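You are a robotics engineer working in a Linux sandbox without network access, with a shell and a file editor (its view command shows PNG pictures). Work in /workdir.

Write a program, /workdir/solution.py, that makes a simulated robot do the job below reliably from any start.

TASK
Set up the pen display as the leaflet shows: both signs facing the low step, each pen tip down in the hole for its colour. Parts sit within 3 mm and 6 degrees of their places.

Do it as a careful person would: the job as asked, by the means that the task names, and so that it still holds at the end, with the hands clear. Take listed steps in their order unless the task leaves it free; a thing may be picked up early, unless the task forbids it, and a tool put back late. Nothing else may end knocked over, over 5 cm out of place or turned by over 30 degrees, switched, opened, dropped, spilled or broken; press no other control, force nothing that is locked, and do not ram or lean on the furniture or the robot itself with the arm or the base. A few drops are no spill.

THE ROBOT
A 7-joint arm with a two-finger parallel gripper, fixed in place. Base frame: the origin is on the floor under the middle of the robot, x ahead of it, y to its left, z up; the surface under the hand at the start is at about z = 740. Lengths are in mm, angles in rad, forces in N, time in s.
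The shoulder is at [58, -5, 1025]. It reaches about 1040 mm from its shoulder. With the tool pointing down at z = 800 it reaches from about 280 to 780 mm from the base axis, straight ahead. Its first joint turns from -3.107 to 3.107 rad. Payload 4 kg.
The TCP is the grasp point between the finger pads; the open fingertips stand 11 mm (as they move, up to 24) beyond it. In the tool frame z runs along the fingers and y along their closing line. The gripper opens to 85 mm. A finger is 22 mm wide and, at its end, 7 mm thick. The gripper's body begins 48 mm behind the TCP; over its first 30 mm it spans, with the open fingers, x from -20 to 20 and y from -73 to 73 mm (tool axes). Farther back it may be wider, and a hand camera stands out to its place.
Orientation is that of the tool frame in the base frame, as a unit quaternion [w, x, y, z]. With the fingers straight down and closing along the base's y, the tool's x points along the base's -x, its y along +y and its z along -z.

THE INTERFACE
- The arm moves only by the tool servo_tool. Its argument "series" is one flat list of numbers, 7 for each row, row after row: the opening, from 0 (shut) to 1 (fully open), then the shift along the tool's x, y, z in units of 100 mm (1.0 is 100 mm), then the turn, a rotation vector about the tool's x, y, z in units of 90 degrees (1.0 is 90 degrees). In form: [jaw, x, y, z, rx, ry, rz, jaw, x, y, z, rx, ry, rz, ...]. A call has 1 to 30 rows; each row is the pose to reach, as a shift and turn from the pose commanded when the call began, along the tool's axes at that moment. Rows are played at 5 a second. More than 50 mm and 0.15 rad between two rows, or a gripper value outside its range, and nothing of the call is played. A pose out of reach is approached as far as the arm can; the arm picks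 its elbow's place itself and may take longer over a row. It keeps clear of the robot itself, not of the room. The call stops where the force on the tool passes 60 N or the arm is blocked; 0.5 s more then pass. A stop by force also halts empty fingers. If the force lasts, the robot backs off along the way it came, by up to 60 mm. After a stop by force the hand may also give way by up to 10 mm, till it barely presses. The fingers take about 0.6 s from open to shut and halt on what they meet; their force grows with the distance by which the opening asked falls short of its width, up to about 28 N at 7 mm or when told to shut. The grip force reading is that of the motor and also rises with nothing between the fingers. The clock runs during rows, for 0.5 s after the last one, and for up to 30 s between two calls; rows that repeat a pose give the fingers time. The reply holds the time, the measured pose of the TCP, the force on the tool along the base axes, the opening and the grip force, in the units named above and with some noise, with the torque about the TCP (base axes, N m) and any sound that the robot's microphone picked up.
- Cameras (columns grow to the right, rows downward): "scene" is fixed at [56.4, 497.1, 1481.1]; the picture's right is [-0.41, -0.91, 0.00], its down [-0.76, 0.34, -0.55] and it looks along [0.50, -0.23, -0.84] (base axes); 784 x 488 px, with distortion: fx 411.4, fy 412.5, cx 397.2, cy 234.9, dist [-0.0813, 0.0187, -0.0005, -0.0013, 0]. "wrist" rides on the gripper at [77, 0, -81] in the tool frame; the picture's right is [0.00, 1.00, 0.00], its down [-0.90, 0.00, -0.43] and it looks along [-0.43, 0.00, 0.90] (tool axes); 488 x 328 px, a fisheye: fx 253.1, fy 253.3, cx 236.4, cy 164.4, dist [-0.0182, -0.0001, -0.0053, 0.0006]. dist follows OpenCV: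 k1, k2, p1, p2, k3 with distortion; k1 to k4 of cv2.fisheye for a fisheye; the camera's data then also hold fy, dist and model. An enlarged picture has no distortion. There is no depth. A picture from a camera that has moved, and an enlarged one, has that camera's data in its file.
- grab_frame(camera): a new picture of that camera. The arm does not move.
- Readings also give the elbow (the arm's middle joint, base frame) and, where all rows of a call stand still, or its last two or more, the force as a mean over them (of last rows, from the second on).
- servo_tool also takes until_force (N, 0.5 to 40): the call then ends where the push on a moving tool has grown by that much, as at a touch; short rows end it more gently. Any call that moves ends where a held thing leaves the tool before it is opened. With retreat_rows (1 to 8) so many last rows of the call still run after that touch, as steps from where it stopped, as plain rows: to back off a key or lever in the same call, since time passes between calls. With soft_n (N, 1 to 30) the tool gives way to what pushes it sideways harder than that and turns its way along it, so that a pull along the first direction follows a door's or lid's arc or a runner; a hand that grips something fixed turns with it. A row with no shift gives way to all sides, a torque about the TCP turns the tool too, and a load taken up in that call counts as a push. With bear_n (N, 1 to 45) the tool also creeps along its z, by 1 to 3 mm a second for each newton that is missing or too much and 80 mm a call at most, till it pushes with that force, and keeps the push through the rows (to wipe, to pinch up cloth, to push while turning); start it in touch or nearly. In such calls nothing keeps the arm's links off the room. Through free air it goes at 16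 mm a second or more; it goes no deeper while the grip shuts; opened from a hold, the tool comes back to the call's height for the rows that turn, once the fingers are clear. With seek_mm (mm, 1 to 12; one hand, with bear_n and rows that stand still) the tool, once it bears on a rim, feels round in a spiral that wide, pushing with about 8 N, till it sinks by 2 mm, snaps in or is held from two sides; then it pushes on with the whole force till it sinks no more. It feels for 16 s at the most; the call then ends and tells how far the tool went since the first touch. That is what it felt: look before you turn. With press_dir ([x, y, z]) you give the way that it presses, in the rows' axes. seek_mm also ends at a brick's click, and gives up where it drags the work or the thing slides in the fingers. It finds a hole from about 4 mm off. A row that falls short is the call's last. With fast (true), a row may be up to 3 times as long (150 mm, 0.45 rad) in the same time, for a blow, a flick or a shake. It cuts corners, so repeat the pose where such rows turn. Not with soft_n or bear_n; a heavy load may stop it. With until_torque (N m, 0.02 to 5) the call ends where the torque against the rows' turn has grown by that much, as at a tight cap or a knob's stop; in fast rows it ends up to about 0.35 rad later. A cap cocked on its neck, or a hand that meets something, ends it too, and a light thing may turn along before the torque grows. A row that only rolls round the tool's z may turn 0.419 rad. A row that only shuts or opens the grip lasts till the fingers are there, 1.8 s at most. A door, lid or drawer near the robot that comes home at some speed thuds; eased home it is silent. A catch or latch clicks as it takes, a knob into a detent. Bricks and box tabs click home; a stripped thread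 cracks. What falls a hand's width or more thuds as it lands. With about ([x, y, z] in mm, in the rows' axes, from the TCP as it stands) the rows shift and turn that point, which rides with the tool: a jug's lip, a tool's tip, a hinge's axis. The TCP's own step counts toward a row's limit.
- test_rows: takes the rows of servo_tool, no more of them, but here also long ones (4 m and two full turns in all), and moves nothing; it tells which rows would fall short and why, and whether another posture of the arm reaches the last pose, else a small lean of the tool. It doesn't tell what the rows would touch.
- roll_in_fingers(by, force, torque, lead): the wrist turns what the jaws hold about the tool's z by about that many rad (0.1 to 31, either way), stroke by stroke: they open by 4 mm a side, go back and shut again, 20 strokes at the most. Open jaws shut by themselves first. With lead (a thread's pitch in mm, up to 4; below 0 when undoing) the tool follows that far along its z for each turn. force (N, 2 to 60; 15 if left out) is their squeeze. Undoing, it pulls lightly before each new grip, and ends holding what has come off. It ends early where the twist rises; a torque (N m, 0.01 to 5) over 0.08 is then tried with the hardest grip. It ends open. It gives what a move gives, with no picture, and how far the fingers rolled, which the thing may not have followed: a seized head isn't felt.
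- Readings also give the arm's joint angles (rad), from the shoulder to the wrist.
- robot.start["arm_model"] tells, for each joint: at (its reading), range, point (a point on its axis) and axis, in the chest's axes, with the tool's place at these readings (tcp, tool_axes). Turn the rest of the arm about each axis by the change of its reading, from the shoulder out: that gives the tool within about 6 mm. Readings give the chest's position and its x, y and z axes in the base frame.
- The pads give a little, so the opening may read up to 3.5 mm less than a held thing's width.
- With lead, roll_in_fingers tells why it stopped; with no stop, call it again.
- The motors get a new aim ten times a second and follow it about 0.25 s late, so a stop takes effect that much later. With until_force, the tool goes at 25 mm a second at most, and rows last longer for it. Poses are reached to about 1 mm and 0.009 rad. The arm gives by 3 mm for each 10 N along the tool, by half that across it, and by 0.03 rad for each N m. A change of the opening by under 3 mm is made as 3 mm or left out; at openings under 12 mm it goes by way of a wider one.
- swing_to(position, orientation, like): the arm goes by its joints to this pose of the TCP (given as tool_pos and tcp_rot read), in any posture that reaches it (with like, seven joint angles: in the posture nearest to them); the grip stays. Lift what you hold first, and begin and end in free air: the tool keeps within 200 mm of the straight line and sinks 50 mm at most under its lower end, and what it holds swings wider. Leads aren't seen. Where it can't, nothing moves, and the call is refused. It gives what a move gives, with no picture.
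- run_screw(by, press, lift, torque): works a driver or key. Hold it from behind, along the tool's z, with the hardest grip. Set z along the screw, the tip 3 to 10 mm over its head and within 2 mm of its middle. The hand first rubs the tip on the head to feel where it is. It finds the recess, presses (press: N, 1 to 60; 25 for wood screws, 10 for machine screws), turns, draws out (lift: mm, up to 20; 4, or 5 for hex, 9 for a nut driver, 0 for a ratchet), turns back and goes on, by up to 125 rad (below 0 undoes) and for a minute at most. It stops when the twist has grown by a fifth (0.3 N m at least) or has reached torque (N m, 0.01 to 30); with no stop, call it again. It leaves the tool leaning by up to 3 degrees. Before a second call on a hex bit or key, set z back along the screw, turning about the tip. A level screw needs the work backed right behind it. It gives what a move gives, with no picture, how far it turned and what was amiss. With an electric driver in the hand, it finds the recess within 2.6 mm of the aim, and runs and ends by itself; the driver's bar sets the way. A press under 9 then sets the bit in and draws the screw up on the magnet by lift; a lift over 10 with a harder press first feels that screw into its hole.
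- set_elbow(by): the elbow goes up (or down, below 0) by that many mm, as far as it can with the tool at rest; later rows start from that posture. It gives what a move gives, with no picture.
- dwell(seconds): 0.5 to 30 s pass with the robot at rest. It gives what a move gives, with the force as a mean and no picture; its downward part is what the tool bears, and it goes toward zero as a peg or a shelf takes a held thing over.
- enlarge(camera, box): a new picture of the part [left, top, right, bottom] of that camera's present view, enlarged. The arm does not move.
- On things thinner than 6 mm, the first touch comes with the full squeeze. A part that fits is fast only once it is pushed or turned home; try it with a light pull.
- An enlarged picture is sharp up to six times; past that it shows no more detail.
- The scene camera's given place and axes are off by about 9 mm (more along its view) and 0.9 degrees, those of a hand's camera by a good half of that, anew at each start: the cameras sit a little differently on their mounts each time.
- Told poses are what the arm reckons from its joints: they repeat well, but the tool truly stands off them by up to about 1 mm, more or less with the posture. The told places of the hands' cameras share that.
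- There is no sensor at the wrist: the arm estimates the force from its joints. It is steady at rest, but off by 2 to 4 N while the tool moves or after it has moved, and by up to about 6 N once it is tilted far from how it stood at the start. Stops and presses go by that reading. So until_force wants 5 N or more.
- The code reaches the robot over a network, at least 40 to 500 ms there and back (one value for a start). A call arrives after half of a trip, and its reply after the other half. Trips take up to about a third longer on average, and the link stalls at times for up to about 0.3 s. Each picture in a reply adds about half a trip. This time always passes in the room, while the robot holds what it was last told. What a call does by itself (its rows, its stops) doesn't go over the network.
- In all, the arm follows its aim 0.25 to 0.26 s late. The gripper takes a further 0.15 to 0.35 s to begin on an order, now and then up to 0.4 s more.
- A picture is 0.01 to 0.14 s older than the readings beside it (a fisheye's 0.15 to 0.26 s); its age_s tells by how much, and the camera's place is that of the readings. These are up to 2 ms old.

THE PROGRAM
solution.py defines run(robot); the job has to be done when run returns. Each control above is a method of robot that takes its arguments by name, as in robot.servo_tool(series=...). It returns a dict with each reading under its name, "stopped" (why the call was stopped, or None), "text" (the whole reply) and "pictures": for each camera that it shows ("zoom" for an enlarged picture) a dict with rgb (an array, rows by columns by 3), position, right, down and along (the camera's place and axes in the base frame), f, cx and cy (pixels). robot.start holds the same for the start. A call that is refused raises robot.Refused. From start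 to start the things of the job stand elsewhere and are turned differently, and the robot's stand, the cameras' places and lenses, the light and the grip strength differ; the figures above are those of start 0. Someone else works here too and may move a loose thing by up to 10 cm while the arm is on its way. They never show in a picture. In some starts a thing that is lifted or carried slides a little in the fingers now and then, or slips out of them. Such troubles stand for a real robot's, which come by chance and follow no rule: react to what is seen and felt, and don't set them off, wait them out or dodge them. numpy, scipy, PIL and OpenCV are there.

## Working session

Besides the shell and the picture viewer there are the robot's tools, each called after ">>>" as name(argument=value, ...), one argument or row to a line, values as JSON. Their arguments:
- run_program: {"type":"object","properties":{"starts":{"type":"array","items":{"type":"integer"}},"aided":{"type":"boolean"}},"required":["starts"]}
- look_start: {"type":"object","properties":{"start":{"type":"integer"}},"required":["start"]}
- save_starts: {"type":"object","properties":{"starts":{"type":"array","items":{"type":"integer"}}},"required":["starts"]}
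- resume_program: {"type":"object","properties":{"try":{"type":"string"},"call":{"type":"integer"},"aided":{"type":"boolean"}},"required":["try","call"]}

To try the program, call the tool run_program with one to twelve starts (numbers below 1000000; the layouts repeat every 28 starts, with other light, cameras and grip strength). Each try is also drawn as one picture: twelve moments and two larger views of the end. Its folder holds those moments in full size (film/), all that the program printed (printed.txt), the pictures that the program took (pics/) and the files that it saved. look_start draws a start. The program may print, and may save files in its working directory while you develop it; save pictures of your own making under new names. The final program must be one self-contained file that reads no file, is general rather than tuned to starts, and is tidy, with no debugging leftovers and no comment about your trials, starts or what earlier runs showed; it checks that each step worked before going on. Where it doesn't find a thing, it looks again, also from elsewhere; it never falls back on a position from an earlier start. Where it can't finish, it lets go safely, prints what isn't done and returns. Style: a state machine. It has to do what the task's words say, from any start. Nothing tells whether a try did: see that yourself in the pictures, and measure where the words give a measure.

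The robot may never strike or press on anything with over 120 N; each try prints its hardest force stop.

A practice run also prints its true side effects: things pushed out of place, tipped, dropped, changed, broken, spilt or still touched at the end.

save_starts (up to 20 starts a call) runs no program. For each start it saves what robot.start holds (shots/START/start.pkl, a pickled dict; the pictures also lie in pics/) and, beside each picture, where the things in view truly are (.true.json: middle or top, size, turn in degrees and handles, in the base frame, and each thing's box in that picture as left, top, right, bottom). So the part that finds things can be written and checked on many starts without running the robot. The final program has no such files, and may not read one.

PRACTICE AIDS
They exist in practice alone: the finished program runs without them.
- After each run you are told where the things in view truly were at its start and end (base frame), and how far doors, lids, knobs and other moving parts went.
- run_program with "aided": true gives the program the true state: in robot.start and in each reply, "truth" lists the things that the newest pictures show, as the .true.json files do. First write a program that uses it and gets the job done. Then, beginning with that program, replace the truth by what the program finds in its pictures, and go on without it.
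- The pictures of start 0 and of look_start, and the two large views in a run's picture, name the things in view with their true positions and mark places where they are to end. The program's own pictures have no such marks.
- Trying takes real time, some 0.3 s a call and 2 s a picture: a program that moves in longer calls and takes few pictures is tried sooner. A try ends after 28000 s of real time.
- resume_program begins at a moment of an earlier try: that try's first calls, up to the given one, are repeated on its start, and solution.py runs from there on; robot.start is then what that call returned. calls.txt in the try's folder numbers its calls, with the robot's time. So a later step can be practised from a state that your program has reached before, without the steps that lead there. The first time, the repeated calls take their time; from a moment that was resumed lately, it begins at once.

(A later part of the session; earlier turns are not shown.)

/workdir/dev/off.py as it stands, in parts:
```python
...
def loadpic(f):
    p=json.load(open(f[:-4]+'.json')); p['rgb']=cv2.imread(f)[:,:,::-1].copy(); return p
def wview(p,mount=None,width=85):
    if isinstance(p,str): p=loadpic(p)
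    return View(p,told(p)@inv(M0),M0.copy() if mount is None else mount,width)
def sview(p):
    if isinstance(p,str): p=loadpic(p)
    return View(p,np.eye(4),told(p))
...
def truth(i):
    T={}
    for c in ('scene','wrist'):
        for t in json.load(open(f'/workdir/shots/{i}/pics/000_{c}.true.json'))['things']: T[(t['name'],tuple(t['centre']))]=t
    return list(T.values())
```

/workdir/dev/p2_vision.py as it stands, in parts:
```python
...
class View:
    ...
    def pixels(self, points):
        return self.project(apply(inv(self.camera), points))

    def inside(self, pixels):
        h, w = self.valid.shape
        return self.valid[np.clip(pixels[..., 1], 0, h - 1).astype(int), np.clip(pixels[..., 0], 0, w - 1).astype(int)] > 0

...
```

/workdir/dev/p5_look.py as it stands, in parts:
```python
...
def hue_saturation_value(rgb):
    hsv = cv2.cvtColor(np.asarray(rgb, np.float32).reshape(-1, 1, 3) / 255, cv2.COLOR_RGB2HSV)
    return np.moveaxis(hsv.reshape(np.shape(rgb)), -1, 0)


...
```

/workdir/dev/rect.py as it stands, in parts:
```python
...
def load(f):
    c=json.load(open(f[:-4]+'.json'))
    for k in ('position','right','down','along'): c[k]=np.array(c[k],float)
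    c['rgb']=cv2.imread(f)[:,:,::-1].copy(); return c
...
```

View /workdir/runs/010_start5/film.png

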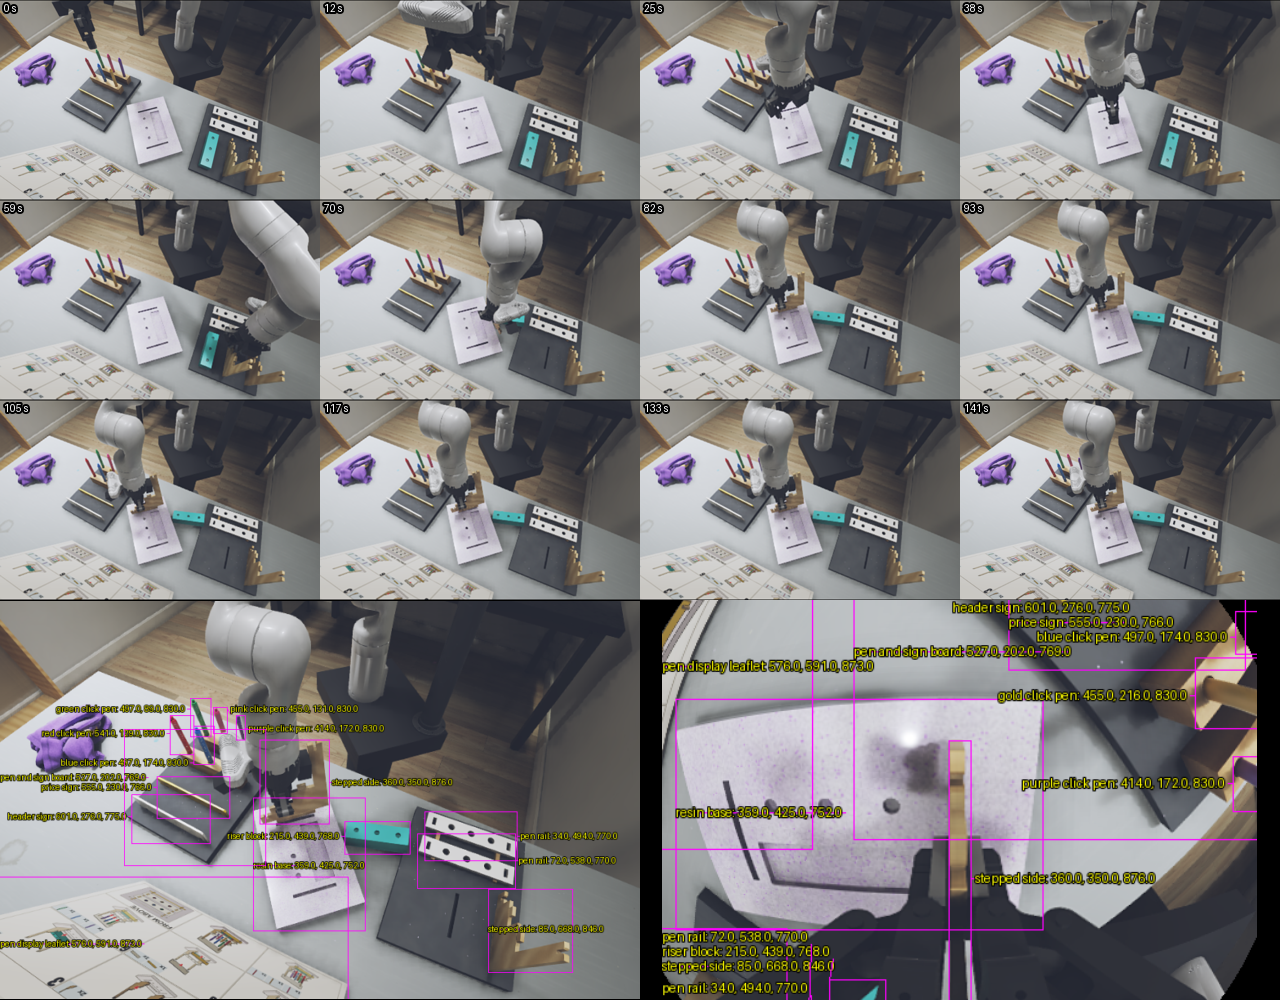

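```bash
cd /workdir/dev; cat > t.py <<'E'
from off import *
t=json.load(open('/workdir/shots/0/pics/000_scene.true.json'))['things']
for x in t: print({k:v for k,v in x.items() if k!='box'})
for i in range(28):
    T={t['name']:t for t in truth(i)}
    b=np.array(T['resin base']['centre']); l=T.get('pen display leaflet'); r=T.get('riser block')
    out=f"{i} base r={np.hypot(b[0]-60,b[1]):.0f} az={np.degrees(np.arctan2(b[1],b[0])):.0f} "
    if l:
        c=np.array(l['centre']); out+=f"leaf r={np.hypot(c[0]-60,c[1]):.0f} az={np.degrees(np.arctan2(c[1],c[0])):.0f} d={np.hypot(*(c-b)[:2]):.0f} turn={l.get('turn')} "
    if r:
        for cam in ('scene','wrist'):
            p=loadpic(f'/workdir/shots/{i}/pics/000_{cam}.png'); v=sview(p) if cam=='scene' else wview(p)
            px=v.pixels(np.array([r['centre']],float)+[[0,0,12]]).astype(int)[0]
            if v.inside(px[None].astype(float))[0]:
                h,s,val=hue_saturation_value(np.median(v.rgb[px[1]-3:px[1]+4,px[0]-3:px[0]+4].reshape(-1,3),0))
                out+=f" {cam[0]}:{h:.0f},{s:.2f},{val:.2f}"
        out+=f" z={r['centre'][2]}"
    print(out, [n for n in T if not any(k in n for k in ('pen','side','base','riser','sign','board'))])
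E
python3 t.py
```

```text
{'name': 'resin base', 'centre': [396.0, 83.0, 752.0], 'size': [240.0, 160.0, 24.0], 'yaw': -9.0, 'tilt': 0, 'foot_top_z': [740.0, 764.0]}
{'name': 'stepped side', 'centre': [545.0, 426.0, 846.0], 'size': [6.0, 134.0, 204.0], 'yaw': -105.0, 'tilt': 0, 'foot_top_z': [744.0, 948.0]}
{'name': 'stepped side', 'centre': [526.0, 354.0, 846.0], 'size': [6.0, 134.0, 204.0], 'yaw': -105.0, 'tilt': 0, 'foot_top_z': [744.0, 948.0]}
{'name': 'riser block', 'centre': [526.0, 273.0, 777.0], 'size': [120.0, 36.0, 38.0], 'yaw': 54.0, 'tilt': 0, 'foot_top_z': [758.0, 796.0]}
{'name': 'pen rail', 'centre': [367.0, 396.0, 770.0], 'size': [180.0, 36.0, 8.0], 'yaw': -105.0, 'tilt': 0, 'foot_top_z': [766.0, 774.0]}
{'name': 'pen rail', 'centre': [422.0, 382.0, 770.0], 'size': [180.0, 36.0, 8.0], 'yaw': -105.0, 'tilt': 0, 'foot_top_z': [766.0, 774.0]}
{'name': 'header sign', 'centre': [570.0, -180.0, 775.0], 'size': [190.0, 4.0, 50.0], 'yaw': -90.0, 'tilt': 0, 'foot_top_z': [750.0, 800.0]}
{'name': 'price sign', 'centre': [505.0, -180.0, 766.0], 'size': [190.0, 4.0, 32.0], 'yaw': -90.0, 'tilt': 0, 'foot_top_z': [750.0, 782.0]}
{'name': 'green click pen', 'centre': [365.0, -239.0, 830.0], 'size': [11.0, 11.0, 145.0], 'yaw': -90.0, 'tilt': 1, 'foot_top_z': [758.0, 903.0]}
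{'name': 'blue click pen', 'centre': [425.0, -179.0, 830.0], 'size': [11.0, 11.0, 145.0], 'yaw': -90.0, 'tilt': 1, 'foot_top_z': [758.0, 903.0]}
{'name': 'purple click pen', 'centre': [364.0, -121.0, 830.0], 'size': [11.0, 11.0, 145.0], 'yaw': -90.0, 'tilt': 1, 'foot_top_z': [758.0, 903.0]}
{'name': 'red click pen', 'centre': [424.0, -241.0, 830.0], 'size': [11.0, 11.0, 145.0], 'yaw': -90.0, 'tilt': 1, 'foot_top_z': [758.0, 903.0]}
{'name': 'gold click pen', 'centre': [425.0, -119.0, 830.0], 'size': [11.0, 11.0, 145.0], 'yaw': -90.0, 'tilt': 1, 'foot_top_z': [758.0, 903.0]}
{'name': 'pink click pen', 'centre': [365.0, -179.0, 830.0], 'size': [11.0, 11.0, 145.0], 'yaw': -90.0, 'tilt': 1, 'foot_top_z': [758.0, 903.0]}
{'name': 'stand parts board', 'centre': [472.0, 368.0, 753.0], 'size': [230.0, 280.0, 26.0], 'yaw': -105.0, 'tilt': 0, 'foot_top_z': [740.0, 766.0]}
{'name': 'pen display leaflet', 'centre': [773.0, 195.0, 873.0], 'size': [420.0, 193.0, 265.0], 'yaw': -89.0, 'tilt': 0, 'foot_top_z': [740.0, 1005.0]}
0 base r=346 az=12 leaf r=739 az=14 d=393 turn=None  s:182,0.50,0.89 w:185,0.47,0.80 z=777.0 []
1 base r=635 az=42  s:193,0.22,0.93 w:249,0.10,0.26 z=777.0 []
2 base r=525 az=54  s:177,0.58,0.71 z=774.0 []
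3 base r=499 az=38  s:183,0.63,0.64 w:181,0.59,0.75 z=777.0 []
4 base r=448 az=1 leaf r=716 az=-5 d=276 turn=None  s:182,0.64,0.74 w:182,0.59,0.67 z=777.0 []
5 base r=520 az=50  s:180,0.44,0.60 z=777.0 []
6 base r=542 az=40 leaf r=817 az=42 d=275 turn=None  s:187,0.19,0.93 w:182,0.57,0.83 z=777.0 []
7 base r=424 az=39 leaf r=796 az=48 d=377 turn=None  s:183,0.22,0.74 w:182,0.59,0.64 z=777.0 []
8 base r=428 az=13 leaf r=733 az=4 d=320 turn=None  s:183,0.60,0.82 w:178,0.58,0.52 z=777.0 []
9 base r=470 az=46  s:177,0.47,0.72 w:179,0.61,0.72 z=777.0 []
10 base r=457 az=58  s:189,0.35,0.93 w:187,0.38,0.94 z=777.0 []
11 base r=477 az=40  s:191,0.18,0.84 w:184,0.60,0.79 z=777.0 []
12 base r=442 az=41 leaf r=755 az=41 d=314 turn=None  s:190,0.10,0.91 w:181,0.46,0.84 z=777.0 []
13 base r=552 az=40  s:166,0.08,0.84 w:182,0.55,0.78 z=777.0 []
14 base r=602 az=45  s:182,0.35,0.72 w:184,0.61,0.82 z=775.0 []
15 base r=592 az=46  s:187,0.12,0.90 w:185,0.62,0.83 z=777.0 []
16 base r=383 az=4 leaf r=724 az=-1 d=346 turn=None  s:179,0.53,0.62 w:182,0.61,0.65 z=777.0 []
17 base r=533 az=45  s:180,0.09,1.00 z=777.0 []
18 base r=536 az=59  s:179,0.44,0.78 w:179,0.56,0.82 z=777.0 []
19 base r=481 az=45  s:182,0.23,0.85 w:183,0.58,0.89 z=777.0 []
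20 base r=541 az=43  s:163,0.07,0.96 w:181,0.48,0.82 z=777.0 []
21 base r=530 az=34  s:180,0.08,0.87 z=777.0 []
22 base r=527 az=34  s:183,0.46,0.77 w:184,0.64,0.69 z=777.0 []
23 base r=497 az=37  s:180,0.27,0.69 z=777.0 []
24 base r=517 az=40 leaf r=804 az=37 d=290 turn=None  s:190,0.08,0.88 w:181,0.44,0.95 z=777.0 []
25 base r=405 az=37 leaf r=813 az=39 d=409 turn=None  s:140,0.04,0.26 w:183,0.62,0.61 z=777.0 []
26 base r=450 az=34  s:180,0.48,0.64 z=777.0 []
27 base r=465 az=31  s:178,0.23,0.82 w:180,0.59,0.44 z=777.0 []
```

```bash
cd /workdir/dev; cat mk.sh; cat cat.py; python3 - <<'E'
import json
for f in ('005_zoom','030_zoom','040_zoom'):
    print(json.load(open(f'/workdir/runs/010_start5/pics/{f}.json')))
import cv2
print(cv2.imread('/workdir/runs/010_start5/pics/040_zoom.png').shape,cv2.imread('/workdir/runs/010_start5/pics/030_zoom.png').shape)
E
python3 cat.py a.png 3 1 ../runs/010_start5/pics/0{30,40,91}_zoom.png
```

```text
#!/bin/bash
cd /workdir/dev; cat p[0-9]_*.py $1 > ../solution.py; python3 -m py_compile ../solution.py
import sys, cv2, numpy as np
# usage: cat.py out ncols scale files...
out=sys.argv[1]; nc=int(sys.argv[2]); sc=float(sys.argv[3]); fs=sys.argv[4:]
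ims=[cv2.imread(f) for f in fs]
ims=[cv2.resize(i,None,fx=sc,fy=sc,interpolation=cv2.INTER_CUBIC if sc>1 else cv2.INTER_AREA) for i in ims]
H=max(i.shape[0] for i in ims); W=max(i.shape[1] for i in ims)
nr=(len(ims)+nc-1)//nc
M=np.zeros((H*nr,W*nc,3),np.uint8)
for k,(i,f) in enumerate(zip(ims,fs)):
    r,c=divmod(k,nc); M[r*H:r*H+i.shape[0],c*W:c*W+i.shape[1]]=i
    cv2.putText(M,f.split('/')[-1][:-4],(c*W+4,r*H+14),0,0.45,(0,0,255),1)
cv2.imwrite(out,M)
{'position': [276.8, 439.9, 1161.1], 'right': [0.1603, 0.9871, -0.005], 'down': [0.8911, -0.1424, 0.4308], 'along': [0.4246, -0.0735, -0.9025], 'f': 616.1, 'cx': 253.4, 'cy': 428.2, 'age_s': 0.218}
{'position': [74.9, 543.9, 950.4], 'right': [-0.7568, 0.6536, 0.0018], 'down': [0.5922, 0.6846, 0.4251], 'along': [0.2766, 0.3229, -0.9051], 'f': 503.8, 'cx': 237.6, 'cy': 168.2, 'age_s': 0.202}
{'position': [455.2, 348.6, 915.9], 'right': [-0.0186, -0.9998, -0.0019], 'down': [-0.9004, 0.0159, 0.4346], 'along': [-0.4345, 0.0097, -0.9007], 'f': 439.0, 'cx': 232.6, 'cy': 131.3, 'age_s': 0.192}
(488, 488, 3) (488, 488, 3)
```

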